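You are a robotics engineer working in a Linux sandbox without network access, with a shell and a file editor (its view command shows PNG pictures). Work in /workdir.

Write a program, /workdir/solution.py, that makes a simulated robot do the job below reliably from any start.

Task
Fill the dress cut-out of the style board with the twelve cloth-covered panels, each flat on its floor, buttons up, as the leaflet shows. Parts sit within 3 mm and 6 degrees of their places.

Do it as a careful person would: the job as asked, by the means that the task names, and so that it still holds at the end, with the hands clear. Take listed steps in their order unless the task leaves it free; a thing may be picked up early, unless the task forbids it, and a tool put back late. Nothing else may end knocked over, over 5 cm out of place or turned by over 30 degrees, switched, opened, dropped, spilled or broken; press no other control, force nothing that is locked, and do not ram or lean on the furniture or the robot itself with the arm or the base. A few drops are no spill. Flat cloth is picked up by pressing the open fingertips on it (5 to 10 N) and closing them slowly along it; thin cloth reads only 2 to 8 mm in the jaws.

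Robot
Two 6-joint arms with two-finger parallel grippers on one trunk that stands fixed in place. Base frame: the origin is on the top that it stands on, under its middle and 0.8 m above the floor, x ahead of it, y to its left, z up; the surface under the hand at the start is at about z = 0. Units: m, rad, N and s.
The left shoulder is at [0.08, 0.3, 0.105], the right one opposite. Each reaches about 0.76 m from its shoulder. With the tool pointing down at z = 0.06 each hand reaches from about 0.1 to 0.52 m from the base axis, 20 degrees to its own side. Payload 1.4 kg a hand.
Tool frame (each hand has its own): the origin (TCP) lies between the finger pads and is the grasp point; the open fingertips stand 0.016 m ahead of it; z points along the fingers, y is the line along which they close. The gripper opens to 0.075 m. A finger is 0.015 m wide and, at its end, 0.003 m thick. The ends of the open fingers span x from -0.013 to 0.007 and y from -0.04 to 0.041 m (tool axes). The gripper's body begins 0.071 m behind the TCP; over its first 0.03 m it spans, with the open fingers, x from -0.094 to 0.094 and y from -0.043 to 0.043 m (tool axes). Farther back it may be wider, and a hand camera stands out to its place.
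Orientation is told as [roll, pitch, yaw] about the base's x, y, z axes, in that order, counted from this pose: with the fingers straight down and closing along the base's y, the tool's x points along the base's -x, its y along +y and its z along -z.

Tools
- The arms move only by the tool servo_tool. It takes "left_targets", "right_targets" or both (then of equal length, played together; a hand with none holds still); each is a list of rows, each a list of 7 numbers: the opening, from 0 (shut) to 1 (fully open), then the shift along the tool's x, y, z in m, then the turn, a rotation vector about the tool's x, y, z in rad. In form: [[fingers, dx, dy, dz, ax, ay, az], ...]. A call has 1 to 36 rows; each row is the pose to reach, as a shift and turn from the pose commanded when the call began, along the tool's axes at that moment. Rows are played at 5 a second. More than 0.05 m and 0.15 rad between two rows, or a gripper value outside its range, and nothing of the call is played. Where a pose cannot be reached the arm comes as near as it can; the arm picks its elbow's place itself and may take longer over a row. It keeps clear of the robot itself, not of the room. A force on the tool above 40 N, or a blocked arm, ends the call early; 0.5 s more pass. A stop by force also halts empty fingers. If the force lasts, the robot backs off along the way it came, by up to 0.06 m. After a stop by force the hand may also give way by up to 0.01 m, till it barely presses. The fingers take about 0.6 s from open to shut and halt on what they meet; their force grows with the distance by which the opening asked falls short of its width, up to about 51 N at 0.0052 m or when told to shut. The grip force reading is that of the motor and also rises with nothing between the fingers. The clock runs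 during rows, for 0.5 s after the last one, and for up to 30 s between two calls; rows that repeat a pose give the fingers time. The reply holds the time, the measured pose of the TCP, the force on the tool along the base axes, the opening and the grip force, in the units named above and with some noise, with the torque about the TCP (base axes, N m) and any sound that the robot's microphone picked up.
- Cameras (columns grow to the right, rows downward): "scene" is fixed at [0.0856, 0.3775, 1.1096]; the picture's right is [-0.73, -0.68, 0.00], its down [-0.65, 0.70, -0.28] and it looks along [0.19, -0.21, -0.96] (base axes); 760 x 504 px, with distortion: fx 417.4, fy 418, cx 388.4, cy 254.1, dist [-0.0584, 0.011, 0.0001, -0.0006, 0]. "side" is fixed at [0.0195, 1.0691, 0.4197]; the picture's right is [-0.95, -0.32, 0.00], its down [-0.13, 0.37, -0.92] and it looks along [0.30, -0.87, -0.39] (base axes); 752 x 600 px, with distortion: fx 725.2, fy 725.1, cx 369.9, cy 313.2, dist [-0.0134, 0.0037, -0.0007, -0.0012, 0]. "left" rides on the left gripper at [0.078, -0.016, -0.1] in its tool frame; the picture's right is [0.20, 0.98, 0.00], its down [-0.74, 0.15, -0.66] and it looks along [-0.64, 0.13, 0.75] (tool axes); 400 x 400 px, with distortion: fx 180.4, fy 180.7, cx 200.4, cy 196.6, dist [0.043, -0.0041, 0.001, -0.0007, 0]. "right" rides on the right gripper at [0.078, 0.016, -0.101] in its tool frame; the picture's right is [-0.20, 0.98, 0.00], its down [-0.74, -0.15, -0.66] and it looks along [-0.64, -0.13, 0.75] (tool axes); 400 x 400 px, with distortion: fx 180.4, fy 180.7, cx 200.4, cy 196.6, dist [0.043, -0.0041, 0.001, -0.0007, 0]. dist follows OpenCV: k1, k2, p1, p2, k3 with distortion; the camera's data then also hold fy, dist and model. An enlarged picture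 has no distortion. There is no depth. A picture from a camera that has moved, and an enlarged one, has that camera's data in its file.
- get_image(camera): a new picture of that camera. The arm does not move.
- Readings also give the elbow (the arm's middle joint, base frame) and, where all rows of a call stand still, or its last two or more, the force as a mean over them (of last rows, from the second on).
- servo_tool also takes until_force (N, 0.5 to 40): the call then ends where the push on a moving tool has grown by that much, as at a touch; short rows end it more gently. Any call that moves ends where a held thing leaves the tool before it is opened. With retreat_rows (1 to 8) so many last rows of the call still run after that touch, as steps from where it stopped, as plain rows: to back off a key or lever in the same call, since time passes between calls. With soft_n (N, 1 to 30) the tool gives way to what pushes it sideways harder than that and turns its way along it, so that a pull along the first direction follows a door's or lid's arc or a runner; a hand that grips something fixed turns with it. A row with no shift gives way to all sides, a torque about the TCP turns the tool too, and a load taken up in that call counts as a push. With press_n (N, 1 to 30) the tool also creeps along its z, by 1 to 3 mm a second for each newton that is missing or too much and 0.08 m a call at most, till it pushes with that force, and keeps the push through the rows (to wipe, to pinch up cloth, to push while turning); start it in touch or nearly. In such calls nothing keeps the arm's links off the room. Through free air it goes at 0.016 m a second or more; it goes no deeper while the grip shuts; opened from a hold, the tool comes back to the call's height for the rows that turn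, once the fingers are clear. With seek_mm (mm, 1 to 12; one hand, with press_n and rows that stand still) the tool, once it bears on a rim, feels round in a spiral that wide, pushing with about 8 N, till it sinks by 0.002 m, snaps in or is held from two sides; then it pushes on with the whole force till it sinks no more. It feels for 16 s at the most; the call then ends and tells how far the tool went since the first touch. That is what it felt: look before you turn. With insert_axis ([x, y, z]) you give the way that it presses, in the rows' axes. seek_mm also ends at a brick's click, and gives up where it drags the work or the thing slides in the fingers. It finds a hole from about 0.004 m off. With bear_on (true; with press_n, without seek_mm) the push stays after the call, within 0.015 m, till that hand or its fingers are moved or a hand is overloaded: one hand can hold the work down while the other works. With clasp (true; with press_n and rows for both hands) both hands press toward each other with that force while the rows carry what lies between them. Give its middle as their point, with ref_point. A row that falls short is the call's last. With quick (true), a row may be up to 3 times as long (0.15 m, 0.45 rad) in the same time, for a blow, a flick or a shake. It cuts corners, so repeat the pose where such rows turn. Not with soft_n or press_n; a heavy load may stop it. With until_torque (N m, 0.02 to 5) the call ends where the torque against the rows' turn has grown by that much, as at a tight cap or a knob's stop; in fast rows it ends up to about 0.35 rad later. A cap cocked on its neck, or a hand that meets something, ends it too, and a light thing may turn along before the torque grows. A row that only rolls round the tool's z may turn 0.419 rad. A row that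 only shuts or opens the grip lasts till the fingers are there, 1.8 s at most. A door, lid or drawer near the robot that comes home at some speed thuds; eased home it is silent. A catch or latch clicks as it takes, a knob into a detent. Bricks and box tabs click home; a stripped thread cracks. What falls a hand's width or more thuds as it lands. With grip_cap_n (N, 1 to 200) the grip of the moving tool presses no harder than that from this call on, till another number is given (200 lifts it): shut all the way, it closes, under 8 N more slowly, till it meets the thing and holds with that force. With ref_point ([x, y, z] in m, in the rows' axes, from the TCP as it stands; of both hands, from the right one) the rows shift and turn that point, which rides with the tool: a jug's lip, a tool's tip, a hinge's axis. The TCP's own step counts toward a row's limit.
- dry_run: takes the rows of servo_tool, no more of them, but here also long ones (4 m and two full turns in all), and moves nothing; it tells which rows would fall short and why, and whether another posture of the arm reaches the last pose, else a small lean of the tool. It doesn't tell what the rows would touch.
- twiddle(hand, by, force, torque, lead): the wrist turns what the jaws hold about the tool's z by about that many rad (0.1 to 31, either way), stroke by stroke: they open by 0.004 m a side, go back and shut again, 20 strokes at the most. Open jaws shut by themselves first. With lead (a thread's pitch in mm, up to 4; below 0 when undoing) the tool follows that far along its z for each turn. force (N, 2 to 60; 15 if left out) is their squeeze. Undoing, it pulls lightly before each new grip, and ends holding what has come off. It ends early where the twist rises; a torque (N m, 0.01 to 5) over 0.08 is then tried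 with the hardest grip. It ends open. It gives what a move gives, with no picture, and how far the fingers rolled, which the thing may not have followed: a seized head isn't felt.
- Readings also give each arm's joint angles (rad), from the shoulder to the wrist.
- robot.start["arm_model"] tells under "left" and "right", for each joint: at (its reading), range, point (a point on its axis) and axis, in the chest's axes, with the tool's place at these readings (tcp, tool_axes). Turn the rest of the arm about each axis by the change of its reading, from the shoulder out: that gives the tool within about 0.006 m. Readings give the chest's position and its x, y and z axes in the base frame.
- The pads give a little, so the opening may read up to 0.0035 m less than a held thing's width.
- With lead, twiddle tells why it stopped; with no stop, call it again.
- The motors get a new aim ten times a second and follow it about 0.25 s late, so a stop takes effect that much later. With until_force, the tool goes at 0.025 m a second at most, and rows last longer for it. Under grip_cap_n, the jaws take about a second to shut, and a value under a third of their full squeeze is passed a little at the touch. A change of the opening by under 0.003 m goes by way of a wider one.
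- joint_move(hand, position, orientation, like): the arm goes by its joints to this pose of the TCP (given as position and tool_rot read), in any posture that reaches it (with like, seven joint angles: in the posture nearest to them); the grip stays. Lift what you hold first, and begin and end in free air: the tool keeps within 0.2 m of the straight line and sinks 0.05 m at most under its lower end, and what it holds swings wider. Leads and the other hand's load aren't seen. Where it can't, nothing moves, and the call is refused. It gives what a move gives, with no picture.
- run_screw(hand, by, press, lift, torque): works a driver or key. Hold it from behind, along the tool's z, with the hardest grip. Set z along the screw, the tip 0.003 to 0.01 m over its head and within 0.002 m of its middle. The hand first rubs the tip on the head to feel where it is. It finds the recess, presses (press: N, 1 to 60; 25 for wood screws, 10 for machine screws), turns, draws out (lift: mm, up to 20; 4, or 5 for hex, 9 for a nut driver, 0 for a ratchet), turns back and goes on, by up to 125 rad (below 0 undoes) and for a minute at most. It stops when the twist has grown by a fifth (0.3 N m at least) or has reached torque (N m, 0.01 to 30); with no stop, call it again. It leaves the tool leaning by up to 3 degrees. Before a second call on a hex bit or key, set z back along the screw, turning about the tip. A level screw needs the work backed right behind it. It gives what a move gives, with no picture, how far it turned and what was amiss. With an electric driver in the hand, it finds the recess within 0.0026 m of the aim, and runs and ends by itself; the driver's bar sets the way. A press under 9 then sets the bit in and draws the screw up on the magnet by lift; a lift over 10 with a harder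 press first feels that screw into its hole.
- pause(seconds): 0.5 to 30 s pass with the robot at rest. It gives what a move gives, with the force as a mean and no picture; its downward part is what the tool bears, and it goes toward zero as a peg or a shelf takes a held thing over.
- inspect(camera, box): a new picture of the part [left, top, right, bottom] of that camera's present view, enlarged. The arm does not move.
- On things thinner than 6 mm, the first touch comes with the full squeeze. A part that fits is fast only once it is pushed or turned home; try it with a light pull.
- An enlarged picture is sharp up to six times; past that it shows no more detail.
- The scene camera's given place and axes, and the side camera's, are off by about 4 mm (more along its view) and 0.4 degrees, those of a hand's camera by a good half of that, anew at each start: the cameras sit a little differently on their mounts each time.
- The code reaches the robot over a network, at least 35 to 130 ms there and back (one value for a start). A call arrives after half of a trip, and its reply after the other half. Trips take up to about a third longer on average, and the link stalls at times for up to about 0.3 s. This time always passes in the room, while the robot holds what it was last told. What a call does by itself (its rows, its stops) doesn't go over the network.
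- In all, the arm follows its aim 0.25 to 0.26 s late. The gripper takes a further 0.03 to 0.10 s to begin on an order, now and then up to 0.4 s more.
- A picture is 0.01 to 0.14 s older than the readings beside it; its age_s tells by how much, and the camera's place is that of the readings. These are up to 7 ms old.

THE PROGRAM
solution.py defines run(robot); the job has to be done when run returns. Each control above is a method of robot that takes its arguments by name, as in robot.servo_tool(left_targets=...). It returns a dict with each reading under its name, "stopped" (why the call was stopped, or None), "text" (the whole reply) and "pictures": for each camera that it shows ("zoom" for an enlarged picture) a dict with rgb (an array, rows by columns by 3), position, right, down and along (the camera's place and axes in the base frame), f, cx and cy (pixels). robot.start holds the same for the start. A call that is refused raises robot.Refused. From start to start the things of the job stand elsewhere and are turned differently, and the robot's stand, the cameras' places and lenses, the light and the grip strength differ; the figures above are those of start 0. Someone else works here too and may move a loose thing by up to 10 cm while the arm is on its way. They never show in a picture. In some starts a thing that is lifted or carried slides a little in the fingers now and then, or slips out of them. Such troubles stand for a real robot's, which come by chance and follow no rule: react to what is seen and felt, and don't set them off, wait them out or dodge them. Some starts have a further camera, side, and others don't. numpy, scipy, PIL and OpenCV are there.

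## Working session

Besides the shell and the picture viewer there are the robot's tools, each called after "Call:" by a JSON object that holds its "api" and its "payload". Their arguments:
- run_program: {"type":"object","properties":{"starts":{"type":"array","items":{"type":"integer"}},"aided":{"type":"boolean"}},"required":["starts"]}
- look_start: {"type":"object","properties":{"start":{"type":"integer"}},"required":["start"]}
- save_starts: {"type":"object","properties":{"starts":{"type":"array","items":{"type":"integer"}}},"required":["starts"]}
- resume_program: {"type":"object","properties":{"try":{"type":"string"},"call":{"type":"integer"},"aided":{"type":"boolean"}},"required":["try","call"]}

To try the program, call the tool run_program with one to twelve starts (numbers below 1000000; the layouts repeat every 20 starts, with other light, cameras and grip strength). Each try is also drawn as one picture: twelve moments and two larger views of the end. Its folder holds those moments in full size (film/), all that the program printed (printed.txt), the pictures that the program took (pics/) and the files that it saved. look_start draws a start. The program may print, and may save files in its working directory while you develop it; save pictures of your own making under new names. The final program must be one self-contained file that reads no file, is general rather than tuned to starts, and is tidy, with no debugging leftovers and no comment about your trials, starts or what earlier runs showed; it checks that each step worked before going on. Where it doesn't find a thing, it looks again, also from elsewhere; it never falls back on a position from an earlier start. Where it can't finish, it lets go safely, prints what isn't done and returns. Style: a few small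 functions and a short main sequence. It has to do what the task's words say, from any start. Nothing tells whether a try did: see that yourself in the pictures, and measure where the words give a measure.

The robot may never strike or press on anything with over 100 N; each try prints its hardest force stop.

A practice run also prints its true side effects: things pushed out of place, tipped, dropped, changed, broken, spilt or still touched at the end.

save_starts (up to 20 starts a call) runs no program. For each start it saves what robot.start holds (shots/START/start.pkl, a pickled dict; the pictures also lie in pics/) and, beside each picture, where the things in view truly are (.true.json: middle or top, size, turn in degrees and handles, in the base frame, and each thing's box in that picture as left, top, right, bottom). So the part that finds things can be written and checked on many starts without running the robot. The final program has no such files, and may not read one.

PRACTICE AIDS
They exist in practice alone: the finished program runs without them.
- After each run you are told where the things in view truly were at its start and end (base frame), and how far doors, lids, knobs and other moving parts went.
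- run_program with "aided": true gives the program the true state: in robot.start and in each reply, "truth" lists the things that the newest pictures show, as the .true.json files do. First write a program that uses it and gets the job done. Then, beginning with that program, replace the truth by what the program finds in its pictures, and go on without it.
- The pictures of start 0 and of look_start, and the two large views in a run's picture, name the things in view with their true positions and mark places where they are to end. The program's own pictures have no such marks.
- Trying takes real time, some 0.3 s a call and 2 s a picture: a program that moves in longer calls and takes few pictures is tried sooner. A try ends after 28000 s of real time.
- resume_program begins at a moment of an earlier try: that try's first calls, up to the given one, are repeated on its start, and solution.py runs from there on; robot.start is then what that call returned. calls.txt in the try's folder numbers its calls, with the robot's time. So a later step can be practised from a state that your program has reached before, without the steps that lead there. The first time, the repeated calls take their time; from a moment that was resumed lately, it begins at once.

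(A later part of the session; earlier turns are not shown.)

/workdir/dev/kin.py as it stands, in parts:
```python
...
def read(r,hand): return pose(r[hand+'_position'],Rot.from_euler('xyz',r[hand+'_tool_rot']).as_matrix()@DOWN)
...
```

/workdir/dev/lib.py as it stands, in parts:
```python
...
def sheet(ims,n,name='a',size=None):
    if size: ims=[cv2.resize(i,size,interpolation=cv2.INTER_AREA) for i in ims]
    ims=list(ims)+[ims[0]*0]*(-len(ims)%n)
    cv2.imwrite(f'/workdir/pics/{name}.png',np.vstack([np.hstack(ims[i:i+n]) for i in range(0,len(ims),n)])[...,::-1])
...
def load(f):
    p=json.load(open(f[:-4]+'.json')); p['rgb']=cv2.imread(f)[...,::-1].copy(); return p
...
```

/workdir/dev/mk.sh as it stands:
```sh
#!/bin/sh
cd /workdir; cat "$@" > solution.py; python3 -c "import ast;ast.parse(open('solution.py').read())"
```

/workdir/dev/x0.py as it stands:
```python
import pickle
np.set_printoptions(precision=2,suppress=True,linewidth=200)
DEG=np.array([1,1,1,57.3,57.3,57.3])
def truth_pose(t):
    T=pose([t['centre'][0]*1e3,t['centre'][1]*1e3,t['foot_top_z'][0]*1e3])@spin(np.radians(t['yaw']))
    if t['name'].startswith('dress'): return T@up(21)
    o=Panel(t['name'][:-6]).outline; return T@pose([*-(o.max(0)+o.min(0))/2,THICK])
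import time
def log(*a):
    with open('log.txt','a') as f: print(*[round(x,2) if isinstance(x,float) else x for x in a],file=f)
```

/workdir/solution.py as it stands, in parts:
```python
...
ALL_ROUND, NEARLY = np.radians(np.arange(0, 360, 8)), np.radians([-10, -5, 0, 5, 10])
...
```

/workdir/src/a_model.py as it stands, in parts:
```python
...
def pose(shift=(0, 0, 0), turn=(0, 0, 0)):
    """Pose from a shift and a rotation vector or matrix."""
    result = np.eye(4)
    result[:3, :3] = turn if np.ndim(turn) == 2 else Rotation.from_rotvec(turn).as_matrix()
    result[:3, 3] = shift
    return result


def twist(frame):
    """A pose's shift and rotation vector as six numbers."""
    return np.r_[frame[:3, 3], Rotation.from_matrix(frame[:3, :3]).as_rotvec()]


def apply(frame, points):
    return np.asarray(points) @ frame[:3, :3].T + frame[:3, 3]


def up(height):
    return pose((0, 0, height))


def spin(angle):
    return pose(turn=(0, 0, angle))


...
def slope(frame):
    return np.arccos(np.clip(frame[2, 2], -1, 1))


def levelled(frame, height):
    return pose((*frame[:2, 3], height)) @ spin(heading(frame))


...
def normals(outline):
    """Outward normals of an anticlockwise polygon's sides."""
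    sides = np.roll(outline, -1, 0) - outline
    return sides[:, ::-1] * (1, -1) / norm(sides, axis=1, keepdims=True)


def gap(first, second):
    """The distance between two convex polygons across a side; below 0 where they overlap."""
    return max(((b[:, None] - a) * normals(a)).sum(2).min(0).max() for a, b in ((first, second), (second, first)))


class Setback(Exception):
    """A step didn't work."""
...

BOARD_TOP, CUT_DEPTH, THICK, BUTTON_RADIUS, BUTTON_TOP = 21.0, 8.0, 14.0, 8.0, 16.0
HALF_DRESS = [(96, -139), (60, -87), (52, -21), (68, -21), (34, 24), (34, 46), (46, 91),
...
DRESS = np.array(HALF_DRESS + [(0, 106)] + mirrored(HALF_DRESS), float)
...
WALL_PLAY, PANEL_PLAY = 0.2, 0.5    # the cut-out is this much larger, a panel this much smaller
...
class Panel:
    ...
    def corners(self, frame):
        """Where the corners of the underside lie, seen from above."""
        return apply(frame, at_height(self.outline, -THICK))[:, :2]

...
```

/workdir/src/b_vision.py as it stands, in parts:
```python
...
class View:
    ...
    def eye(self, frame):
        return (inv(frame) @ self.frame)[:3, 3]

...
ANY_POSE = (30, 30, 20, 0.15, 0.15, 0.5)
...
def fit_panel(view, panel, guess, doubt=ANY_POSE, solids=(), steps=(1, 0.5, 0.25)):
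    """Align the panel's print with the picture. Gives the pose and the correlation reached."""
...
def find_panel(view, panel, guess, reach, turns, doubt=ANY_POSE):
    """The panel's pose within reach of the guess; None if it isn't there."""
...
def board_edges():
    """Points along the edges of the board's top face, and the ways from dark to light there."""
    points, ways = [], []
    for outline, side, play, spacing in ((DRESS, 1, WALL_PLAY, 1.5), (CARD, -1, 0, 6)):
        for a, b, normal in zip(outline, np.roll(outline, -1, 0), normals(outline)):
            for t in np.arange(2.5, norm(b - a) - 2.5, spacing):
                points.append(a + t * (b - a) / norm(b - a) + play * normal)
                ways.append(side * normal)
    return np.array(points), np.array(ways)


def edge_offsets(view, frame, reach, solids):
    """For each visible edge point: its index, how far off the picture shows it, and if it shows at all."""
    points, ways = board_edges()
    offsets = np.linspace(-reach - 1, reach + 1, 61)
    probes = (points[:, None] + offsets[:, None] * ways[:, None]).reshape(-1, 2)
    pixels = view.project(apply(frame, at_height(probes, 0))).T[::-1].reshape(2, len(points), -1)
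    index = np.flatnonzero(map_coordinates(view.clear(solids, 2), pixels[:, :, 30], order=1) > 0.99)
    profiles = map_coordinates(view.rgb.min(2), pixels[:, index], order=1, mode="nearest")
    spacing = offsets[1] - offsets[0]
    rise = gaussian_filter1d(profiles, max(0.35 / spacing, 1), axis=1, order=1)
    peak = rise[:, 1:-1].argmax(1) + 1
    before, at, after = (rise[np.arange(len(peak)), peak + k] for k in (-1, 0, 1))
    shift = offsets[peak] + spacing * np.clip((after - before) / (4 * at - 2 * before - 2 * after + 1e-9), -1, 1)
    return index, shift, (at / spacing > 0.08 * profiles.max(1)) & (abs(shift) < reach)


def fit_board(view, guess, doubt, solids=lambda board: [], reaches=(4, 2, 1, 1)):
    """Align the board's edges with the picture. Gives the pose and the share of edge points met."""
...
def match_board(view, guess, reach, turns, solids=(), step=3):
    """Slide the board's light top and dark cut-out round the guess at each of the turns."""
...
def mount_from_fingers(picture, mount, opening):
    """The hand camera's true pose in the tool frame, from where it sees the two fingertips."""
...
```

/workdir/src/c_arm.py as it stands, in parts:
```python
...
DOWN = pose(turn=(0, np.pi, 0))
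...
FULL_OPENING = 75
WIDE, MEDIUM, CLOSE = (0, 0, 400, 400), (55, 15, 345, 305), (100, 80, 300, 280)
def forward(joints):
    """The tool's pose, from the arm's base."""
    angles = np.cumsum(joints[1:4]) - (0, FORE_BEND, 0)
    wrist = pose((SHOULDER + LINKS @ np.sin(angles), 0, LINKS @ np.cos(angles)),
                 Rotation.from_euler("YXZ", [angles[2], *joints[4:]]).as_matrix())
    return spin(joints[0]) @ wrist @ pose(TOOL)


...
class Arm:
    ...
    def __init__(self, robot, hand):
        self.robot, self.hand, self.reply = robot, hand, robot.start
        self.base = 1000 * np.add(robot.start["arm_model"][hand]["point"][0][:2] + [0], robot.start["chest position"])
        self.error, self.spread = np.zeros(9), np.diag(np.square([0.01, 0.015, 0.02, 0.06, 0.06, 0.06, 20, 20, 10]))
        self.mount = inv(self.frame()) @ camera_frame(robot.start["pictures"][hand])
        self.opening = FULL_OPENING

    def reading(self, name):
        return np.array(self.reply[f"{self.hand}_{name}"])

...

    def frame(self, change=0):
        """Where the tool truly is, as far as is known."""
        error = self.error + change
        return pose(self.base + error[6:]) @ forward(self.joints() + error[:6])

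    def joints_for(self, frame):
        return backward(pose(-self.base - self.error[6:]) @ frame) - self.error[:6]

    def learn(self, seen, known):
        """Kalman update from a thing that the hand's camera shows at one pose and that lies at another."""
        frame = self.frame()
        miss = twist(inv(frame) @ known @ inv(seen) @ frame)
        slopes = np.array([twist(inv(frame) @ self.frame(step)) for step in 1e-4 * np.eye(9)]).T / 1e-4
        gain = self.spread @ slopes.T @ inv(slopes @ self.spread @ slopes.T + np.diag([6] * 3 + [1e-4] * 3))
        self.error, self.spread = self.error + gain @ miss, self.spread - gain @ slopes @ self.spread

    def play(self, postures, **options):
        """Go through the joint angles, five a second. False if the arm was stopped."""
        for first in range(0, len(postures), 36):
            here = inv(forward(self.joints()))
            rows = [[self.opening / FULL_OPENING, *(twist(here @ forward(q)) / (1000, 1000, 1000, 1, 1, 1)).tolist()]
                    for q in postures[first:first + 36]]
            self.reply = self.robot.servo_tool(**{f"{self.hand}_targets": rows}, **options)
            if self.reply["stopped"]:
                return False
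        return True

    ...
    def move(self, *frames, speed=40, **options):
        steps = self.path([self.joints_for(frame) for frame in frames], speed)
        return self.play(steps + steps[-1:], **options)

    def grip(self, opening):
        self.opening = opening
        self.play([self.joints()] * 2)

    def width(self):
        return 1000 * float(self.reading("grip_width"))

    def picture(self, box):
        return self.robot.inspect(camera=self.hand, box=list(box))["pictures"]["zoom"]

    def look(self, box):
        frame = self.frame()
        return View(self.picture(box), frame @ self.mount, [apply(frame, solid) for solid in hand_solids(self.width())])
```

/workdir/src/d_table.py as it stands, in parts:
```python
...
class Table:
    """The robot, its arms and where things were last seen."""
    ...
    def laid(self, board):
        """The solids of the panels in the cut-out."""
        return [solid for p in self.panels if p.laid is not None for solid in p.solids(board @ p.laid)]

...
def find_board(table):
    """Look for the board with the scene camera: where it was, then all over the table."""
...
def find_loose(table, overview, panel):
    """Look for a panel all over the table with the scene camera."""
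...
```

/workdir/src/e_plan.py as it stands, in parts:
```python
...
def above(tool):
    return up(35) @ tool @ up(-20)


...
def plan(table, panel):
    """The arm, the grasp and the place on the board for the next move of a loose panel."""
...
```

```bash
cd /workdir; python3 - <<'E'
s=open('src/c_arm.py').read()
s=s.replace('''        self.opening = FULL_OPENING
''','''        self.opening, self.held = FULL_OPENING, None
''')
s=s.replace('''    def frame(self, change=0):
        """Where the tool truly is, as far as is known."""
        error = self.error + change
        return pose(self.base + error[6:]) @ forward(self.joints() + error[:6])
''','''    def frame(self, joints=None, change=0):
        """Where the tool truly is, as far as is known."""
        joints, error = self.joints() if joints is None else joints, self.error + change
        return pose(self.base + error[6:]) @ forward(joints + error[:6])
''').replace('self.frame(step))','self.frame(change=step))')
s=s.replace('''            if self.reply["stopped"]:
''','''            if self.reply["stopped"]:
                log('   STOP', self.reply["stopped"], self.reading("force"))
''')
open('src/c_arm.py','w').write(s)
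E
cat > src/f_job.py <<'E'

# ---------------------------------------------------------------- getting about

CRUISE, OPEN, AJAR = 92, 36, 25
PARKED, ASIDE = dict(left=1.85, right=-0.9), dict(left=-0.5, right=0.5)


def travel(table, arm, goal):
    """Take the hand over the things on the table and round the front of the leaflet."""
    start, way = arm.frame(), []
    first, last = arm.joints(), arm.joints_for(goal)
    for share in np.linspace(0, 1, 2 + int(norm((goal - start)[:3, 3]) / 30))[1:-1]:
        frame = arm.frame(first + share * (last - first))
        frame[2, 3] = max(CRUISE, start[2, 3] + share * (goal - start)[2, 3])
        while np.all(abs(apply(inv(table.leaflet), frame[:3, 3])[:2] - (0, 130)) < (290, 200)):
            frame[:2, 3] += 0.02 * (arm.base[:2] - frame[:2, 3])
        way.append(frame)
    if not arm.move(*way, goal, speed=48):
        raise Setback(f"the arm stopped on its way ({arm.reply['stopped']})")


def park(table, arm, swings=PARKED):
    goal = pose((*arm.base[:2], 0)) @ spin(swings[arm.hand]) @ pose((270, 0, 120)) @ DOWN
    if norm((goal - arm.frame())[:3, 3]) > 50:
        travel(table, arm, goal)


def see_board(table, view, held=()):
    """The board's pose in a hand camera's view; None if it doesn't show."""
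    def solids(board):
        return [*table.laid(board), *held]

    frame, share = fit_board(view, table.board, ANY_POSE, solids, (6, 4, 2, 1, 1))
    if share < 0.6:
        log('   board share', share)
        guess = match_board(view, table.board, 120, np.radians(np.arange(-30, 31, 3)), held)
        frame, share = fit_board(view, guess, ANY_POSE, solids, (12, 8, 6, 4, 2, 1, 1))
        log('   board share', share, twist(inv(table.board) @ frame) * DEG)
    table.share = share  # log
    return frame if share >= 0.6 else None


def calibrate(table, arm):
    """Learn the camera's place from the fingertips, and the arm's error from the board as two cameras see it."""
    mounts, looks = [], 0
    for x, y, turn in ((0, -60, 0), (50, 20, -0.7), (-50, 20, 0.7), (0, -100, 0.4), (60, -30, 0)):
        way = apply(table.board, (x, y, 0))[:2] - arm.base[:2]
        place = pose((np.clip(norm(way), 280, 480), 0, 115)) @ spin(turn) @ pose(turn=(0, -norm(way) / 1400, 0))
        travel(table, arm, pose((*arm.base[:2], 0)) @ spin(np.arctan2(way[1], way[0])) @ place @ DOWN)
        mounts.append(mount_from_fingers(arm.picture(CLOSE), arm.mount, arm.width()))
        log('mount', arm.hand, mounts[-1][0][:3, 3], mounts[-1][1])
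        seen = see_board(table, arm.look(WIDE))
        if seen is not None and find_board(table):
            log('calib', twist(inv(table.board) @ seen) * DEG, table.share)
            arm.learn(seen, table.board)
            log('error', arm.error * ([57.3] * 6 + [1] * 3))
            looks += 1
        if looks == 3:
            break
    good = [mount[:3, 3] for mount, score in mounts if score > 0.85]
    arm.mount[:3, 3] = np.median(good or [arm.mount[:3, 3]], 0)
    park(table, arm)


# ---------------------------------------------------------------- picking and laying

def pick(table, arm, panel, grasp):
    """Look at a loose panel from above, take it by its button and lift it."""
    arm.opening = OPEN
    travel(table, arm, above(panel.loose @ grasp))
    seen = find_panel(arm.look(MEDIUM), panel, panel.loose, 36, NEARLY)
    if seen is None:
        panel.loose = None
        raise Setback("it isn't where it was")
    log(' seen', twist(inv(panel.loose) @ seen) * DEG, seen[2, 3], slope(seen) * 57.3)
    panel.loose = seen if slope(seen) > 0.04 else levelled(seen, seen[2, 3])
    arm.move(above(panel.loose @ grasp), up(12) @ panel.loose @ grasp, speed=25)
    seen, score = fit_panel(arm.look(CLOSE), panel, panel.loose, (5, 5, 1.5, 0.01, 0.01, 0.05))
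    log(' near', twist(inv(panel.loose) @ seen) * DEG, score)
    if score < 0.6 or not arm.move(seen @ grasp, speed=10):
        raise Setback("the fingers didn't get round its button")
    log(' at', twist(inv(seen @ grasp) @ arm.frame()) * DEG, arm.reading("force"))
    arm.grip(0)
    arm.held = inv(grasp)
    log(' grip', arm.width(), arm.reading("finger_force"), arm.reading("force"))
    if not 8 < arm.width() < 20 or not arm.move(above(seen @ grasp), speed=20):
        raise Setback("the fingers don't hold its button")


def sight(table, arm, panel):
    """Where the held panel is, in the board's frame."""
    view, tool = arm.look(MEDIUM), arm.frame()
    frame, score = fit_panel(view, panel, tool @ arm.held)
    if score < 0.7:
        frame = find_panel(view, panel, tool @ arm.held, 16, 3 * NEARLY)
    if frame is None or arm.width() < 8:
        raise Setback("it is no longer in the fingers")
    change = twist(inv(tool @ arm.held) @ frame) * DEG  # log
    arm.held = inv(tool) @ frame
    board = see_board(table, view, panel.solids(frame))
    if board is None:
        raise Setback("the board doesn't show")
    arm.learn(board, levelled(board, BOARD_TOP))
    moved = twist(inv(table.board) @ board) * DEG  # log
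    table.board = levelled(arm.frame() @ inv(tool) @ board, BOARD_TOP)
    log('  sight', twist(inv(panel.seat) @ inv(board) @ frame) * DEG, 'held', change.round(1), score, 'board', moved.round(1), table.share, 'F', arm.reading("force"))
    return inv(board) @ frame


def shift(arm, now, *targets, **options):
    """Move the held panel from where it was sighted through poses in the board's frame."""
    board = arm.frame() @ arm.held @ inv(now)
    return arm.move(*(board @ target @ inv(arm.held) for target in targets), **options)


def bring(table, arm, panel, now, target, within, tries=3):
    for _ in range(tries):
        if norm(twist(inv(target) @ now) * (1, 1, 0.6, 40, 40, 60)) < within:
            break
        if not shift(arm, now, target, speed=20):
            raise Setback(f"the arm stopped over the board ({arm.reply['stopped']})")
        now = sight(table, arm, panel)
    return now


def away_from_neighbours(table, panel):
    """A step that takes a panel at its seat away from the laid panels next to it."""
    def room(step):
        mine = panel.corners(step @ panel.seat)
        return sum(-np.exp(-gap(mine, p.corners(p.seat))) for p in table.panels if p.laid is not None)

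    return max([np.eye(4)] + [pose((2.5 * np.cos(a), 2.5 * np.sin(a), 0)) for a in ALL_ROUND], key=room)


def press(arm, **options):
    down = arm.frame()[:3, :3].T @ (0, 0, -1)
    arm.play([arm.joints()] * 5, insert_axis=down.tolist(), **options)
    log('  press', [l for l in arm.reply['text'].split('\n') if not l.startswith(('left', 'right', 'chest'))])


def insert(table, arm, panel, now):
    away = away_from_neighbours(table, panel)
    now = bring(table, arm, panel, now, up(THICK + 20) @ panel.seat, 8)
    now = bring(table, arm, panel, now, up(THICK + 5) @ away @ panel.seat, 1.6)
    shift(arm, now, up(CUT_DEPTH + 3) @ away @ panel.seat, up(CUT_DEPTH + 3) @ panel.seat, speed=8)
    now = bring(table, arm, panel, sight(table, arm, panel), up(CUT_DEPTH + 2.5) @ panel.seat, 1.0)
    log(' down')
    shift(arm, now, up(CUT_DEPTH) @ panel.seat, speed=5)
    press(arm, press_n=3)
    for _ in range(3):
        now = sight(table, arm, panel)
        if (now - panel.seat)[2, 3] < 1.5 and slope(now) < 0.04:
            return
        press(arm, press_n=5, seek_mm=3)


def release(table, arm, panel):
    frame = arm.frame() @ arm.held
    arm.grip(AJAR)
    arm.held = None
    arm.move(up(15) @ arm.frame(), above(arm.frame()), speed=20)
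    view = arm.look(MEDIUM)
    seen = find_panel(view, panel, frame, 16, NEARLY)
    board = see_board(table, view, panel.solids(seen))
    log(' left at', twist(inv(board @ panel.seat) @ seen) * DEG)
    return inv(board) @ seen


def move_on(table, panel):
    arm, grasp, place = plan(table, panel)
    for other in table.arms:
        if other is not arm:
            park(table, other)
    pick(table, arm, panel, grasp)
    travel(table, arm, above(table.board @ place @ grasp))
    now = sight(table, arm, panel)
    if place is panel.seat:
        insert(table, arm, panel, now)
        panel.laid, panel.loose = release(table, arm, panel), None
    else:
        now = bring(table, arm, panel, now, up(25) @ place, 3)
        shift(arm, now, up(-0.5) @ place, speed=12)
        sight(table, arm, panel)
        panel.loose = table.board @ release(table, arm, panel)


def run(robot):
    table = Table(robot)
    table.leaflet = pose((2000, 0, 0))
    for arm in table.arms:
        arm.opening = 45
        park(table, arm)
    find_board(table)
    table.leaflet = table.board @ pose((0, 185, -BOARD_TOP))
    overview = table.look()
    for panel in table.panels:
        panel.loose = find_loose(table, overview, panel)
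    for arm in table.arms[::-1]:
        calibrate(table, arm)
    for panel in table.panels:
        while panel.laid is None:
            move_on(table, panel)
    for arm in table.arms:
        park(table, arm)
    table.look(table.board, 170)
E
python3 - <<'E'
s=open('/workdir/src/b_vision.py').read()
old=s[s.index('    points, ways = [], []'):s.index('def edge_offsets')]
new='''    spots = [(a + t * (b - a) / norm(b - a) + WALL_PLAY * normal, normal)
             for a, b, normal in zip(DRESS, np.roll(DRESS, -1, 0), normals(DRESS))
             for t in np.arange(2.5, norm(b - a) - 2.5, 1.5)]
    return np.array(spots).swapaxes(0, 1)


'''
s=s.replace(old,new).replace("Points along the edges of the board's top face, and the ways from dark to light there.","Points along the rim of the cut-out, and the ways from dark to light there.")
open('/workdir/src/b_vision.py','w').write(s)
E
dev/mk.sh src/*.py dev/x0.py
```

```text
(no output)
```

Call:
{"api": "run_program", "payload": {"starts": [0], "aided": true}}

```text
start 0: the program crashed; ended at 387 s after 156 calls; force stops 0; side effects: sb sleeve a is still touched; picture: runs/012_start0/film.png
truly, at the start (base frame, m): dress style board middle [0.332, 0.21, 0.011], turned -90.0 degrees; pink bodice panel middle [0.426, 0.008, 0.024], turned -84.0 degrees; yellow bodice panel middle [0.174, 0.598, 0.015], turned -106.0 degrees; green sleeve panel middle [0.468, -0.25, 0.015], turned -177.0 degrees; blue sleeve panel middle [0.358, 0.414, 0.024], turned 96.0 degrees; purple waistband panel middle [0.279, 0.401, 0.024], turned -51.0 degrees; orange peplum panel middle [0.43, -0.078, 0.024], turned -10.0 degrees; teal peplum panel middle [0.365, 0.591, 0.015], turned -37.0 degrees; blue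 gore panel middle [0.23, -0.082, 0.024], turned -100.0 degrees; red gore panel middle [0.325, 0.01, 0.024], turned -78.0 degrees; green gore panel middle [0.439, 0.406, 0.024], turned -85.0 degrees; yellow flounce panel middle [0.424, 0.498, 0.024], turned -5.0 degrees; pink flounce panel middle [0.228, 0.006, 0.024], turned 174.0 degrees; yellow tailor chalk middle [0.326, -0.312, 0.004], turned -70.0 degrees; pattern weight middle [0.33, -0.43, 0.02], turned -90.0 degrees; first panel board middle [0.332, 0.457, 0.007], turned -90.0 degrees
truly, at the end (base frame, m): dress style board middle [0.332, 0.21, 0.011], turned -90.0 degrees; pink bodice panel middle [0.424, 0.237, 0.029], turned -90.0 degrees; yellow bodice panel middle [0.423, 0.185, 0.029], turned -91.0 degrees; green sleeve panel middle [0.434, 0.286, 0.036], turned -91.0 degrees; blue sleeve panel middle [0.358, 0.414, 0.024], turned 96.0 degrees; purple waistband panel middle [0.279, 0.401, 0.024], turned -51.0 degrees; orange peplum panel middle [0.43, -0.078, 0.024], turned -10.0 degrees; teal peplum panel middle [0.365, 0.591, 0.015], turned -37.0 degrees; blue gore panel middle [0.23, -0.082, 0.024], turned -100.0 degrees; red gore panel middle [0.325, 0.01, 0.024], turned -78.0 degrees; green gore panel middle [0.439, 0.406, 0.024], turned -85.0 degrees; yellow flounce panel middle [0.424, 0.498, 0.024], turned -5.0 degrees; pink flounce panel middle [0.228, 0.006, 0.024], turned 174.0 degrees; pattern weight middle [0.35, -0.515, 0.02], turned -90.0 degrees; pattern weight middle [0.33, -0.43, 0.02], turned -90.0 degrees; style board leaflet middle [0.622, 0.21, 0.133], turned -90.0 degrees
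Traceback (most recent call last):
  File "solution.py", line 868, in run
    move_on(table, panel)
    ~~~~~~~^^^^^^^^^^^^^^
  File "solution.py", line 844, in move_on
    insert(table, arm, panel, now)
    ~~~~~~^^^^^^^^^^^^^^^^^^^^^^^^
  File "solution.py", line 812, in insert
    now = bring(table, arm, panel, sight(table, arm, panel), up(CUT_DEPTH + 2.5) @ panel.seat, 1.0)
  File "solution.py", line 788, in bring
    now = sight(table, arm, panel)
  File "solution.py", line 768, in sight
    raise Setback("the board doesn't show")
<run_path>.Setback: the board doesn't show
```

```bash
cd /workdir; cut -c1-220 runs/012*/log.txt | sed 's/  */ /g' | head -120
```

```text
board scene True 1.0 [327.49 219.27 20.19 0.3 0.19 -89.85]
 find pink bodice 0.92
 find yellow bodice 0.97
 find green sleeve 0.97
 find blue sleeve 0.99
 find purple waistband 0.98
 find orange peplum 0.98
 find teal peplum 0.99
 find blue gore 0.98
 find green gore 0.98
 find red gore 0.97
 find yellow flounce 0.98
 find pink flounce 0.92
mount right [ 80.98 16.85 -102.78] 0.78
 board share 0.51
 board share 0.78 [ 4.03 1.59 3.08 -2.37 1.93 -1. ]
board scene False 0.85 [327.5 219.27 20.09 0.32 0.17 -89.85]
calib [ 4.03 1.57 3.08 -2.37 1.93 -1. ] 0.78
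error [ 0.11 0.18 0.18 0.54 2.24 -1.89 -9.49 10.43 -1.8 ]
mount right [ 74.26 16.62 -99.15] 0.59
board scene False 0.96 [327.47 219.27 20.32 0.25 0.17 -89.86]
calib [ 4.96 0.99 -1.98 -0.26 -0.25 -0. ] 0.78
error [ 0.29 0.06 0.22 0.5 2.33 -1.69 -8.97 12. -1.87]
mount right [ 81.01 17.05 -100.51] 0.72
board scene False 0.99 [327.48 219.28 20.29 0.28 0.19 -89.85]
calib [-2.82 -2.51 1.05 0.04 0.33 -0.05] 0.78
error [ 0.38 0.13 0.23 0.5 2.41 -1.61 -7.59 10.97 -1.38]
mount left [ 65.12 -16.22 -87.6 ] 0.72
board scene False 0.63 [327.44 219.26 20.35 0.18 0.13 -89.88]
calib [-3.06 2.76 -0.44 -3.36 3.29 -4.04] 0.86
error [ 0.12 -0.35 -0.29 -3.51 1.17 -4.02 -19.33 12.44 -1.47]
mount left [ 79.16 -17.41 -95.14] 0.66
board scene False 0.61 [327.47 219.27 20.28 0.26 0.15 -89.86]
calib [ 2.17 0.35 1.09 -0.21 -0.13 -0.42] 0.98
error [ 0.18 -0.33 -0.3 -3.6 1.03 -4.16 -20.05 13.13 -1.89]
mount left [ 79.96 -17.8 -98.32] 0.71
board scene False 0.43 [327.5 219.32 20.18 0.12 0.13 -89.86]
calib [-2.51 0.97 -0.75 -0.02 0.06 0.11] 0.94
error [ 0.19 -0.52 -0.24 -3.44 1.06 -4.11 -19.44 12. -2.38]
plan pink bodice left seat tilt 16 1.85 [-0.67 0.79 1.06 1.09 -0.04 0. ] [-0.17 0.38 1.68 0.91 0.12 0.58]
 find pink bodice 0.83
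 seen [ 2.49 -0.7 7.28 0.13 -1.07 0.07] 28.33 0.68
 near [ 0.01 -0.39 0.44 0.02 -0.54 0.01] 0.9
 at [-1.6 -0.52 -0.06 -0.25 0.05 -0.01] [ 1.9 -2.1 2.3]
 grip 13.4 51.2 [ 7.3 -4.9 4. ]
 sight [-5.31 -9. 52.74 -0.86 -0.06 0.29] held [-1.4 -0.8 -0.2 -0.1 0.1 -0.2] 0.84 board [ 0.2 0.9 0.9 -0.1 0.1 0.1] 1.0 F [ 7.9 -2.2 1.4]
 sight [-3.23 1.51 38.26 0.23 -0.22 0.12] held [-0. -0. 0. 0. -0. 0.] 0.83 board [ 2.2 -0.4 -0.1 0.2 -0. -0.1] 0.97 F [-0.7 0.3 2.4]
 sight [ 1.31 -1.09 19.85 0.24 -0.16 -0.62] held [ 0. 0. -0. 0. -0. 0.] 0.84 board [-0.2 -0.1 0.3 -0.1 0. -0. ] 0.99 F [0.4 0.8 1.3]
 sight [ 1.34 -0.64 17.27 0.14 -0.2 -0.49] held [-0. 0. 0. 0. 0. 0.] 0.84 board [-1.1 0.6 0.6 -0.2 0.1 0.2] 1.0 F [-7.2 0.8 -1.9]
 sight [ 1.74 3.28 18.7 0.43 -0.09 -0.35] held [ 0. 0. -0. -0. -0. -0.] 0.83 board [-0.1 -0.3 0.4 -0.1 0. 0.1] 0.99 F [-6.9 1.2 -2.2]
 sight [-0.65 -2.86 10.03 -0.78 0.18 0.03] held [-0. -0. 0. 0. 0. 0.] 0.84 board [-0.5 0.5 0.5 0. 0.1 0.1] 0.97 F [ 5.5 -1.9 1. ]
 sight [-0.73 -0.61 11.3 -0.33 0.13 0.12] held [-0. -0. 0. 0. -0. 0.] 0.84 board [ 0.2 -0.1 0.3 -0. 0. -0. ] 0.93 F [-4.2 0.7 0. ]
 sight [-0.62 0.7 9.04 0.08 0.03 0.18] held [ 0. 0. 0. 0. -0. 0.] 0.84 board [ 0.8 -0. 0.4 0.1 0. -0. ] 0.95 F [3.1 0. 0.4]
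 sight [-0.61 0.68 9.01 0.06 0.04 0.19] held [-0. 0. -0. -0. 0. -0.] 0.84 board [ 0.1 0. 0.6 0.1 0. -0. ] 0.96 F [ 5.4 -1.3 -1.2]
 down
 press ['t: 155.6']
 sight [-0.57 -0.7 4.44 0.39 -0.06 0.18] held [-0. -0. -0. -0. 0. 0.] 0.84 board [ 0.2 -0.4 -0.1 0.1 -0. -0.2] 0.97 F [ 3.2 -1.6 1.7]
 press ['t: 173.2', 'the left tool went since the first touch: [0.0005, 0.0002, -0.0005]']
 sight [-0.5 -0.23 2.03 -0.12 0.43 1.23] held [-0.3 -0.2 0.3 -1.4 2.2 0.9] 0.83 board [-0.2 -0.5 -0.8 -0.1 0.3 -0. ] 0.95 F [-0.1 1.2 9.1]
 press ['t: 190.3', 'the left tool went since the first touch: [0.0003, 0.0003, -0.0003]']
 sight [-0.71 0.11 2.07 -0.09 -0.26 1.63] held [ 0.1 -0.1 0.4 -0.2 -0.6 0.6] 0.83 board [-1.9 0.9 -1. -0.2 0.2 0.4] 0.96 F [-6.8 -0.6 9.1]
 press ['t: 207.2', 'the left tool went since the first touch: [0.0002, 0.0004, 0.0]']
 find pink bodice 0.82
 left at [-0.71 0.12 2.15 0.16 0.07 0.33]
plan yellow bodice left seat tilt 8 1.09 [1.1 0.26 1.88 1. 0.09 1.11] [-0.27 0.54 1.43 1.12 -0.1 -0.55]
 find yellow bodice 0.84
 seen [-3.66 -0.7 1.32 -0.78 -0.42 -0.02] 16.95 1.22
 near [-0.19 0.88 -0.23 -1.26 -0. -0.33] 0.8
 at [-1.22 1.05 -0.8 0.26 -0.3 0.54] [-0.9 -0.3 1.8]
 grip 13.4 51.3 [0.6 3.2 3.5]
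 find yellow bodice 0.86
 sight [-0.91 0.05 54.13 -0.57 0.12 0.86] held [-0.5 -0.8 -0.7 -0.3 0.2 0.7] 0.7 board [ 1. -1. 0.4 -0. -0.2 -0.4] 1.0 F [-5.3 2.6 -1.5]
 sight [-2.07 -3.87 29.74 -1.07 0.05 1.01] held [ 0. 0. -0. -0.1 -0.2 0. ] 0.7 board [ 0.7 0.1 0.6 0.2 -0.2 -0.1] 0.99 F [ 8.3 -2. 1.4]
 sight [ 2.34 1.71 22.3 0.57 -0.5 0.4 ] held [-0. 0.1 -0.1 0.1 -0.1 -0.1] 0.7 board [ 0.3 -0.2 0.3 0.1 -0.2 -0.1] 1.0 F [ 2.6 -0.4 1.6]
 find yellow bodice 0.87
 sight [ 2.99 0.35 19.74 0.42 -0.13 -0.01] held [ 0. -0. 0. 0. 0. -0.] 0.69 board [-0.2 0.2 0. 0. -0.1 0.1] 0.99 F [1.4 0.1 1.9]
 sight [ 2.37 -1.14 10.72 -0.19 -0.01 -0.3 ] held [ 0. -0. -0. -0.1 -0.1 0.1] 0.7 board [-1.6 0.4 0.3 0. -0.1 0.3] 1.0 F [ 1.2 -1.1 2. ]
 sight [-0.19 -0.51 10.71 -0.22 0.14 -0.25] held [ 0. -0.1 0.1 -0. 0.1 0.1] 0.7 board [ 0.1 -0. 0.1 0. -0.1 0. ] 1.0 F [-1. -0.1 0.6]
 down
 press ['t: 245.6']
 sight [-0.9 -0.53 2.45 0.01 -0.01 -0.26] held [-0. 0. -0.1 0. -0.2 -0. ] 0.7 board [ 0.7 -0.1 0.1 -0. -0.1 0. ] 0.99 F [-0.2 0. 3. ]
 press ['t: 263.0', 'the left tool went since the first touch: [0.0, -0.0001, -0.0001]']
 find yellow bodice 0.86
 sight [-0.64 -0.6 2. 0.12 -0.21 -0.75] held [ 0.2 0. 0.2 0. -0. -0.1] 0.7 board [-0.4 0.2 0. -0.1 -0. 0.1] 1.0 F [ 1.3 -0.7 5.2]
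 press ['t: 280.9', 'the left tool went since the first touch: [-0.0001, -0.0003, 0.0001]']
 sight [-0.56 -0.68 2.1 0.28 0.15 -0.39] held [-0. 0. 0.1 0.2 -0.1 -0.1] 0.7 board [ 0.5 -0.2 0.1 -0. -0.1 0.1] 1.0 F [ 2.9 -1.3 4.5]
 press ['t: 298.3', 'the left tool went since the first touch: [0.0002, -0.0001, -0.0002]']
 find yellow bodice 0.87
 left at [-0.43 -0.64 2.12 -0.01 -0.25 -0.77]
plan green sleeve right [ 95. -55.] tilt 16 4.61 [ 0.11 0.48 1.58 0.79 -0.03 0.09] [ 1.07 0.69 1.15 1.01 -0.04 0.05]
 find green sleeve 0.89
 seen [ 4.36 6.36 -1.87 0.56 0.92 0.89] 9.19 0.85
 near [ 0.76 -0.75 0.51 0.59 0.1 -0.23] 0.87
 at [-1. 0.61 1.22 -0.05 -0.11 0.13] [-1.7 -0.7 2.3]
 grip 13.5 51.1 [5.2 0.6 6.8]
 sight [ 178.38 -160.16 64.84 -0.47 -0.42 -28.51] held [ 1.6 0.9 0.9 -0.6 -0.5 1.7] 0.8 board [-1.8 -2.4 -0.6 -0.2 0.1 0. ] 0.9 F [ -4.9 -10. -4. ]
 sight [ 170.75 -159.09 34.44 -0.51 -0.24 -28.76] held [-0.1 0. -0.1 0. 0.1 0.1] 0.8 board [-0. -0.7 -0.8 -0.1 0. -0. ] 0.89 F [ 0.2 -0.7 3.2]
 sight [ 168.4 -157.92 30.31 -0.45 -0.33 -29.66] held [-0.1 -0. -0.1 -0.1 0. 0. ] 0.8 board [ 0. 0.3 -0.1 0. 0. -0. ] 0.88 F [-3.5 -9.2 -2.1]
 sight [ 167.79 -156.9 8.7 -0.07 0.27 -30.27] held [-0.1 0. -0. -0.1 0.1 0. ] 0.8 board [ 0.2 -0.4 -0.2 -0. -0. -0. ] 0.85 F [4. 6.4 6.9]
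 find green sleeve 0.91
 left at [ 168.46 -156.31 8.93 -0.25 0.56 -31.06]
plan green sleeve left seat tilt 8 0.76 [-0.68 0.17 1.9 1.01 -0.05 -0.07] [-0.05 0.51 1.49 1.08 -0.03 0.02]
 find green sleeve 0.92
 seen [-0.89 1.7 2.71 -1.25 -1.46 -0.28] 38.63 1.92
 near [ 0.61 0.39 -1.12 -0.62 -0.47 -0.3 ] 0.9
 at [-0.33 0.67 -0.22 -0.57 -0.12 -0.28] [-0.7 -1.8 2.5]
 grip 13.5 50.7 [-5.3 2.5 0.6]
 sight [ 2.08 -6.97 56.59 0.02 -1.05 -0.21] held [-0.5 -0.9 0.6 -0.3 -0.5 0.2] 0.77 board [ 0.9 3.9 -0.7 -0.2 0.2 0. ] 1.0 F [-7. 0. -3.5]
 sight [ 1.21 -2.69 35.35 -0.18 -0.62 -0.11] held [ 0. 0. -0. 0.1 -0.1 -0.1] 0.78 board [-1. -0.1 -0.2 -0.5 0.2 -0. ] 1.0 F [0.1 0.5 1.7]
 sight [-3.21 -2.04 18.04 -0.11 0.14 -0.06] held [ 0. -0. 0. -0. 0.1 0. ] 0.77 board [-0.1 0.2 -0.4 -0.3 0.2 -0. ] 1.0 F [-1.8 -0.7 1.9]
 sight [-3.44 -0.57 17.36 -0.57 0.48 0.26] held [-0. -0. 0. -0. -0.1 0. ] 0.77 board [ 0.2 -0.2 -0. 0.2 -0.2 -0.3] 1.0 F [-7.7 0.6 -1.6]
 sight [-4. 1.43 11.3 0.1 0.22 0.18] held [-0. 0. -0. -0. 0. 0.] 0.77 board [ 2. -0.6 -0. 0. -0.1 -0.2] 1.0 F [-2.9 1. 0.7]
 sight [-0.66 0.9 9.88 0.18 0. -0.51] held [-0. 0. -0. 0.1 0. -0. ] 0.76 board [ 0.3 0.2 0.1 -0.1 0.2 0.3] 1.0 F [2.7 0.8 2.1]
 board share 0
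 board share 0 [-3. 6. 0. 0. 0. -0.]
```

```bash
cd /workdir; cat > dev/v4.py <<'E'
from lib import *
F=sorted(glob.glob(sys.argv[1]+'/pics/*zoom.png'),key=lambda f:int(f.split('/')[-1].split('_')[0])); F=[F[int(i)] for i in sys.argv[2:]]; print(F)
sheet([cv2.resize(load(f)['rgb'],(400,400)) for f in F],min(4,len(F)))
E
python3 dev/v4.py runs/012_start0 -1 -2 -3 -9 -19 -20 -31 -33; tail -12 runs/012_start0/calls.txt
```

```text
['runs/012_start0/pics/187_zoom.png', 'runs/012_start0/pics/185_zoom.png', 'runs/012_start0/pics/183_zoom.png', 'runs/012_start0/pics/167_zoom.png', 'runs/012_start0/pics/131_zoom.png', 'runs/012_start0/pics/128_zoom.png', 'runs/012_start0/pics/096_zoom.png', 'runs/012_start0/pics/090_zoom.png']
145 378.8 s servo_tool
146 378.9 s inspect
147 380.5 s servo_tool
148 380.6 s inspect
149 381.7 s servo_tool
150 381.8 s inspect
151 384.0 s servo_tool
152 384.1 s inspect
153 385.3 s servo_tool
154 385.4 s inspect
155 386.5 s servo_tool
156 386.6 s inspect
```

View /workdir/pics/a.png

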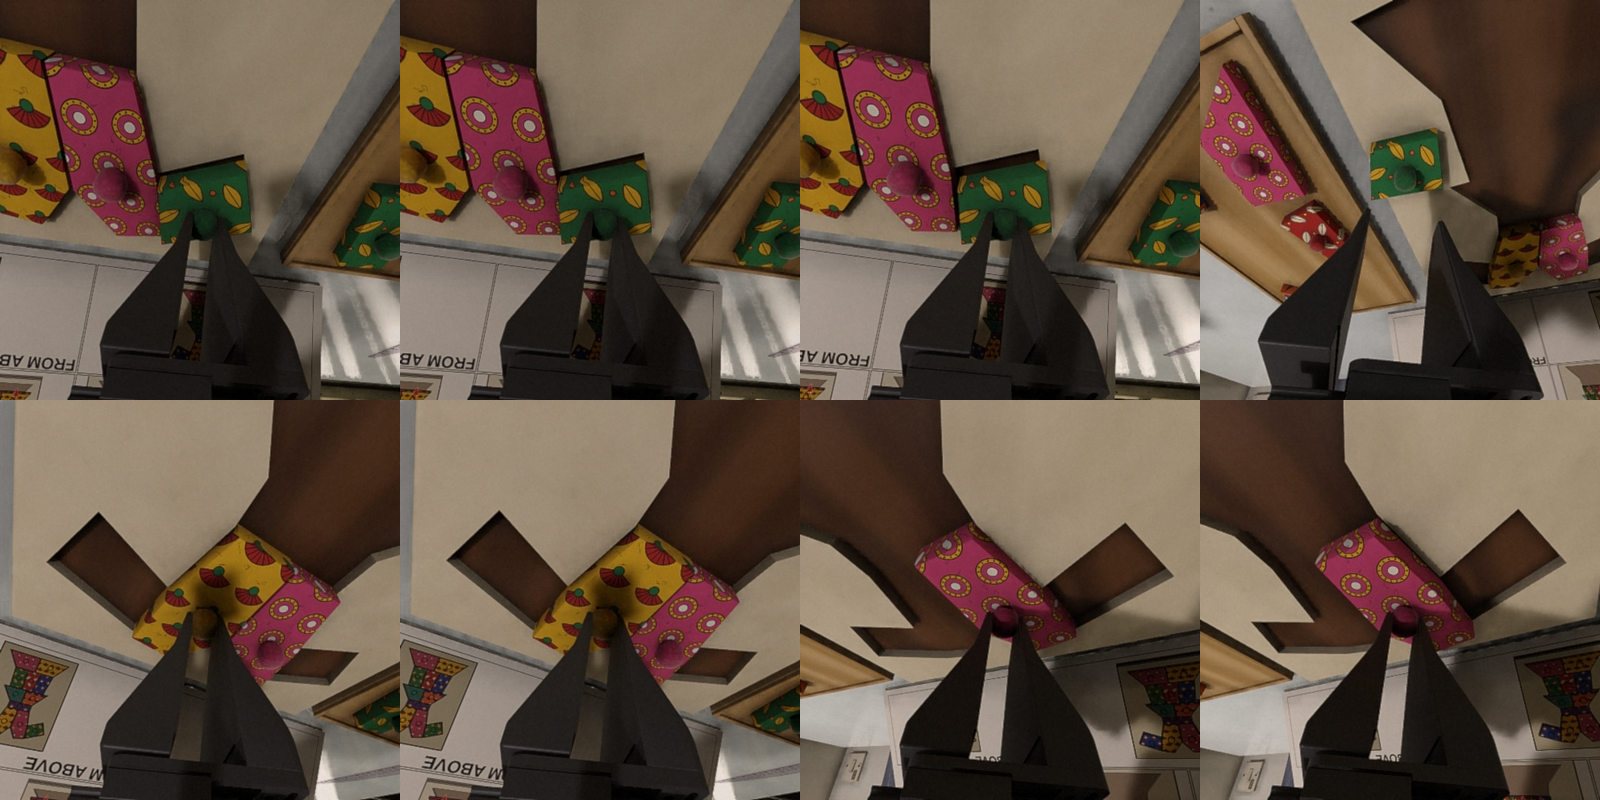

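```bash
cd /workdir
sed -i 's/= 21.0, 8.0, 14.0, 8.0, 16.0/= 21.0, 7.0, 15.0, 8.0, 15.0/' src/a_model.py
cat > dev/x4.py <<'E'
import numpy as np, pickle
def run(robot):
    log=[]; z=0
    robot.joint_move(hand='left',position=[.38,.21,.13],orientation=[0,0,0])
    def call(tag,zs,**k):
        nonlocal z
        r=robot.servo_tool(left_targets=[[1,0,0,float(v)/1000,0,0,0] for v in zs],**k); z+=zs[-1]
        log.append((tag,np.array(r['left_position'])*1000-(380,210,130-z),np.array(r['left_force']),r['stopped']))
    for tag,zs,k in (('one',[20],{}),('four',[5,10,15,20],{}),('hold',[10,20,20,20,20],{}),('taper',[12,17,19,19.7,20],{}),('five',[5],{}),('sixty',[30,60],{}),('uf',[10,20],dict(until_force=35))):
        for i in range(10):
            call(tag,np.array(zs)*(-1)**i,**k)
            if tag=='sixty': call('zero',[0]); call('tiny',[.1*(-1)**i])
    pickle.dump(log,open('log.pkl','wb'))
E
dev/mk.sh dev/x4.py
cat > dev/t13.py <<'E'
from lib import *
L=pickle.load(open(glob.glob('runs/013*/log.pkl')[0],'rb'))
for tag in dict.fromkeys(l[0] for l in L):
    E=np.array([l[1] for l in L if l[0]==tag]); F=np.array([l[2] for l in L if l[0]==tag])
    print(tag,E.std(0),[l[3] for l in L if l[0]==tag and l[3]])
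    for i in range(3): print('  ',E[:,i].round(1),F[:,i].round(0))
E
```

```text
(no output)
```

Call:
{"api": "run_program", "payload": {"starts": [0], "aided": true}}

```text
start 0: the program ran to its end; ended at 103 s after 91 calls; force stops 0; side effects: none; picture: runs/013_start0/film.png
truly, at the start (base frame, m): dress style board middle [0.332, 0.21, 0.011], turned -90.0 degrees; pink bodice panel middle [0.426, 0.008, 0.024], turned -84.0 degrees; yellow bodice panel middle [0.174, 0.598, 0.015], turned -106.0 degrees; green sleeve panel middle [0.468, -0.25, 0.015], turned -177.0 degrees; blue sleeve panel middle [0.358, 0.414, 0.024], turned 96.0 degrees; purple waistband panel middle [0.279, 0.401, 0.024], turned -51.0 degrees; orange peplum panel middle [0.43, -0.078, 0.024], turned -10.0 degrees; teal peplum panel middle [0.365, 0.591, 0.015], turned -37.0 degrees; blue gore panel middle [0.23, -0.082, 0.024], turned -100.0 degrees; red gore panel middle [0.325, 0.01, 0.024], turned -78.0 degrees; green gore panel middle [0.439, 0.406, 0.024], turned -85.0 degrees; yellow flounce panel middle [0.424, 0.498, 0.024], turned -5.0 degrees; pink flounce panel middle [0.228, 0.006, 0.024], turned 174.0 degrees; yellow tailor chalk middle [0.326, -0.312, 0.004], turned -70.0 degrees; pattern weight middle [0.33, -0.43, 0.02], turned -90.0 degrees; first panel board middle [0.332, 0.457, 0.007], turned -90.0 degrees
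truly, at the end (base frame, m): dress style board middle [0.286, 0.225, 0.011], turned -93.0 degrees; pink bodice panel middle [0.426, 0.008, 0.024], turned -84.0 degrees; yellow bodice panel middle [0.174, 0.598, 0.015], turned -106.0 degrees; green sleeve panel middle [0.468, -0.25, 0.015], turned -177.0 degrees; blue sleeve panel middle [0.358, 0.414, 0.024], turned 96.0 degrees; purple waistband panel middle [0.279, 0.401, 0.024], turned -51.0 degrees; orange peplum panel middle [0.43, -0.078, 0.024], turned -10.0 degrees; teal peplum panel middle [0.365, 0.591, 0.015], turned -37.0 degrees; blue gore panel middle [0.23, -0.082, 0.024], turned -100.0 degrees; red gore panel middle [0.325, 0.01, 0.024], turned -78.0 degrees; green gore panel middle [0.439, 0.406, 0.024], turned -85.0 degrees; yellow flounce panel middle [0.424, 0.498, 0.024], turned -5.0 degrees; pink flounce panel middle [0.228, 0.006, 0.024], turned 174.0 degrees; yellow tailor chalk middle [0.326, -0.312, 0.004], turned -70.0 degrees; pattern weight middle [0.33, -0.43, 0.02], turned -90.0 degrees; style board leaflet middle [0.622, 0.21, 0.133], turned -90.0 degrees
```

```bash
cd /workdir; python3 dev/t13.py | sed 's/  */ /g'
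```

```text
one [4.05 1.01 1.79] []
 [-6.6 3. -5.3 3.2 -5.2 2.4 -4.8 3.6 -3.9 1.7] [ 7. -4. 5. -5. 3. -4. 3. -7. 1. -0.]
 [ 0.4 -0.8 -0.6 -2.8 -0.4 -2.7 -0.2 -1.7 -0.3 -0.9] [-2. 1. -0. 2. -1. 2. -1. 1. -1. -0.]
 [-0.7 -2.5 1. -0.9 1.4 -2. 1.9 0.3 3. -2.2] [ 2. -1. 2. -3. 2. -2. 1. -3. 2. -3.]
four [2. 0.56 1. ] []
 [-3. 0.6 -2.4 2. -2.3 0.6 -3.1 1.6 -1.2 2.1] [ 6. -5. 3. -7. 6. -1. 5. -6. 1. -7.]
 [-0.7 -1.2 -0.5 -1.5 0.2 -1.7 -0.4 -1.2 -0.3 -0.9] [-1. 1. -0. 2. -2. 1. -2. 1. -1. 1.]
 [ 0.5 -1.7 0.7 -0.7 -0.4 -1.9 -0.1 -0.3 1.6 -0.6] [ 2. -3. 3. -4. 2. -3. 3. -4. 2. -2.]
hold [1.22 0.82 0.92] []
 [-2.6 0.9 -1. 0.6 -1.3 0.6 -2.3 -0.7 -1.9 0.2] [ 7. -7. 1. -6. 4. -5. 7. 0. 5. -4.]
 [-0.6 -0.8 -1.5 -1.8 -1.1 -1.6 0.3 0.3 0.7 -0.7] [-2. 1. 0. 1. -1. 2. -3. -0. -2. 2.]
 [ 0.2 -0.4 1.2 -0.9 0.7 -1. -1.2 -1.6 1. 0. ] [ 2. -3. 1. -4. 2. -3. 2. -4. 2. -4.]
taper [0.88 0.43 0.8 ] []
 [-0.7 0.7 -1. 1.2 -0.4 0.8 -1.1 1. -0.7 0.9] [ 0. -4. 5. -4. -0. -5. 5. -5. 2. -5.]
 [-0.4 -0.8 0.4 -0.2 -0.8 -1.1 0. -0.8 -0.7 -0.4] [ 0. 0. -1. 1. 0. 1. -1. 1. -0. 1.]
 [ 1.7 -0.6 0.6 0. 1.1 0.3 0.2 -0.7 1.4 -0.5] [ 1. -3. 3. -1. 3. -3. 2. -3. 2. -3.]
five [1.35 0.56 1.43] []
 [-2.1 0.1 -1.8 0.9 -1.6 1.6 -0.7 1.1 -2.1 0.4] [ 6. -1. 4. -4. 2. -5. 1. -5. 6. -2.]
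 [ 0.6 -0.1 0.9 -0.3 0.5 -0.6 0.1 -0.4 1.2 -0.1] [-1. -0. -1. 2. -1. 2. 1. 1. -1. -1.]
 [ 1.6 -0.8 1.9 -1.1 1.1 -0.2 2.6 -0.9 -0.6 -1.9] [ 3. -4. 2. -3. 2. -3. 3. -3. 2. -3.]
sixty [6.26 1.74 4.08] []
 [-8.2 4.9 -6.9 6.5 -6.5 3.3 -8. 4.7 -6.7 6.2] [-1. 1. -1. 1. -0. 1. -0. 2. -1. 0.]
 [ 2.8 -1.4 0.9 -1.4 0.6 -1.9 0.6 -2.9 0.2 -2.8] [-1. 1. 1. 0. 0. 1. 0. 0. 0. -0.]
 [ 3.6 -6.4 2.9 -2.4 4.2 -2.7 3.9 -5. 2.5 -5.4] [ 1. -2. 2. -3. 2. -2. 2. -2. 2. -2.]
zero [1.29 0.87 2.54] []
 [-2.9 -0.3 -1.9 0.8 -1.9 -1.5 -2.9 -0.6 -1.7 0.9] [ 1. -1. 0. -0. 2. -1. -1. 1. -2. -2.]
 [ 1.4 0. 0. 0.1 -0.7 -0.9 -0.8 -1.5 -0.9 -1.8] [-1. 0. -0. 0. 0. 1. 1. 1. 0. 1.]
 [ 2. -4.6 1.5 -0.5 2.5 -0.8 2.3 -3.5 1. -3.6] [ 3. -3. 2. -2. 1. -4. 2. -3. 1. -3.]
tiny [1.29 0.89 2.18] []
 [-2.7 0. -1.9 0.9 -1.4 -1.3 -2.8 -0.5 -1.7 1. ] [-6. -2. -3. -3. 0. -2. -6. 0. -2. -1.]
 [ 1.5 0.7 -0.2 -0.4 -0.7 -0.7 -0.2 -1.5 -0.9 -1.6] [ 1. 1. 0. 0. 0. 1. 2. 1. 1. -0.]
 [ 1. -3.9 1.1 -0.6 2.3 -0.4 1.5 -3.5 1.1 -3.3] [-1. -4. 0. -3. 2. -4. -1. -3. 2. -4.]
uf [1.89 0.6 1.56] []
 [-2.1 1.5 -3. 0.6 -2.3 -0.3 -2.4 1.3 -2.7 2.2] [ 7. 0. 7. -1. 4. -1. 5. -2. 5. -6.]
 [-0.5 -0.5 0.2 -0.8 0.3 0.6 1.4 -0.2 -0.1 0.1] [-2. 1. -2. 0. -1. -1. -2. 1. -2. 1.]
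 [-1.3 -2.3 -1.1 -2.6 0.2 -3.8 0.1 -0.8 2. -0.3] [ 2. -4. 2. -3. 2. -3. 2. -4. 2. -4.]
```

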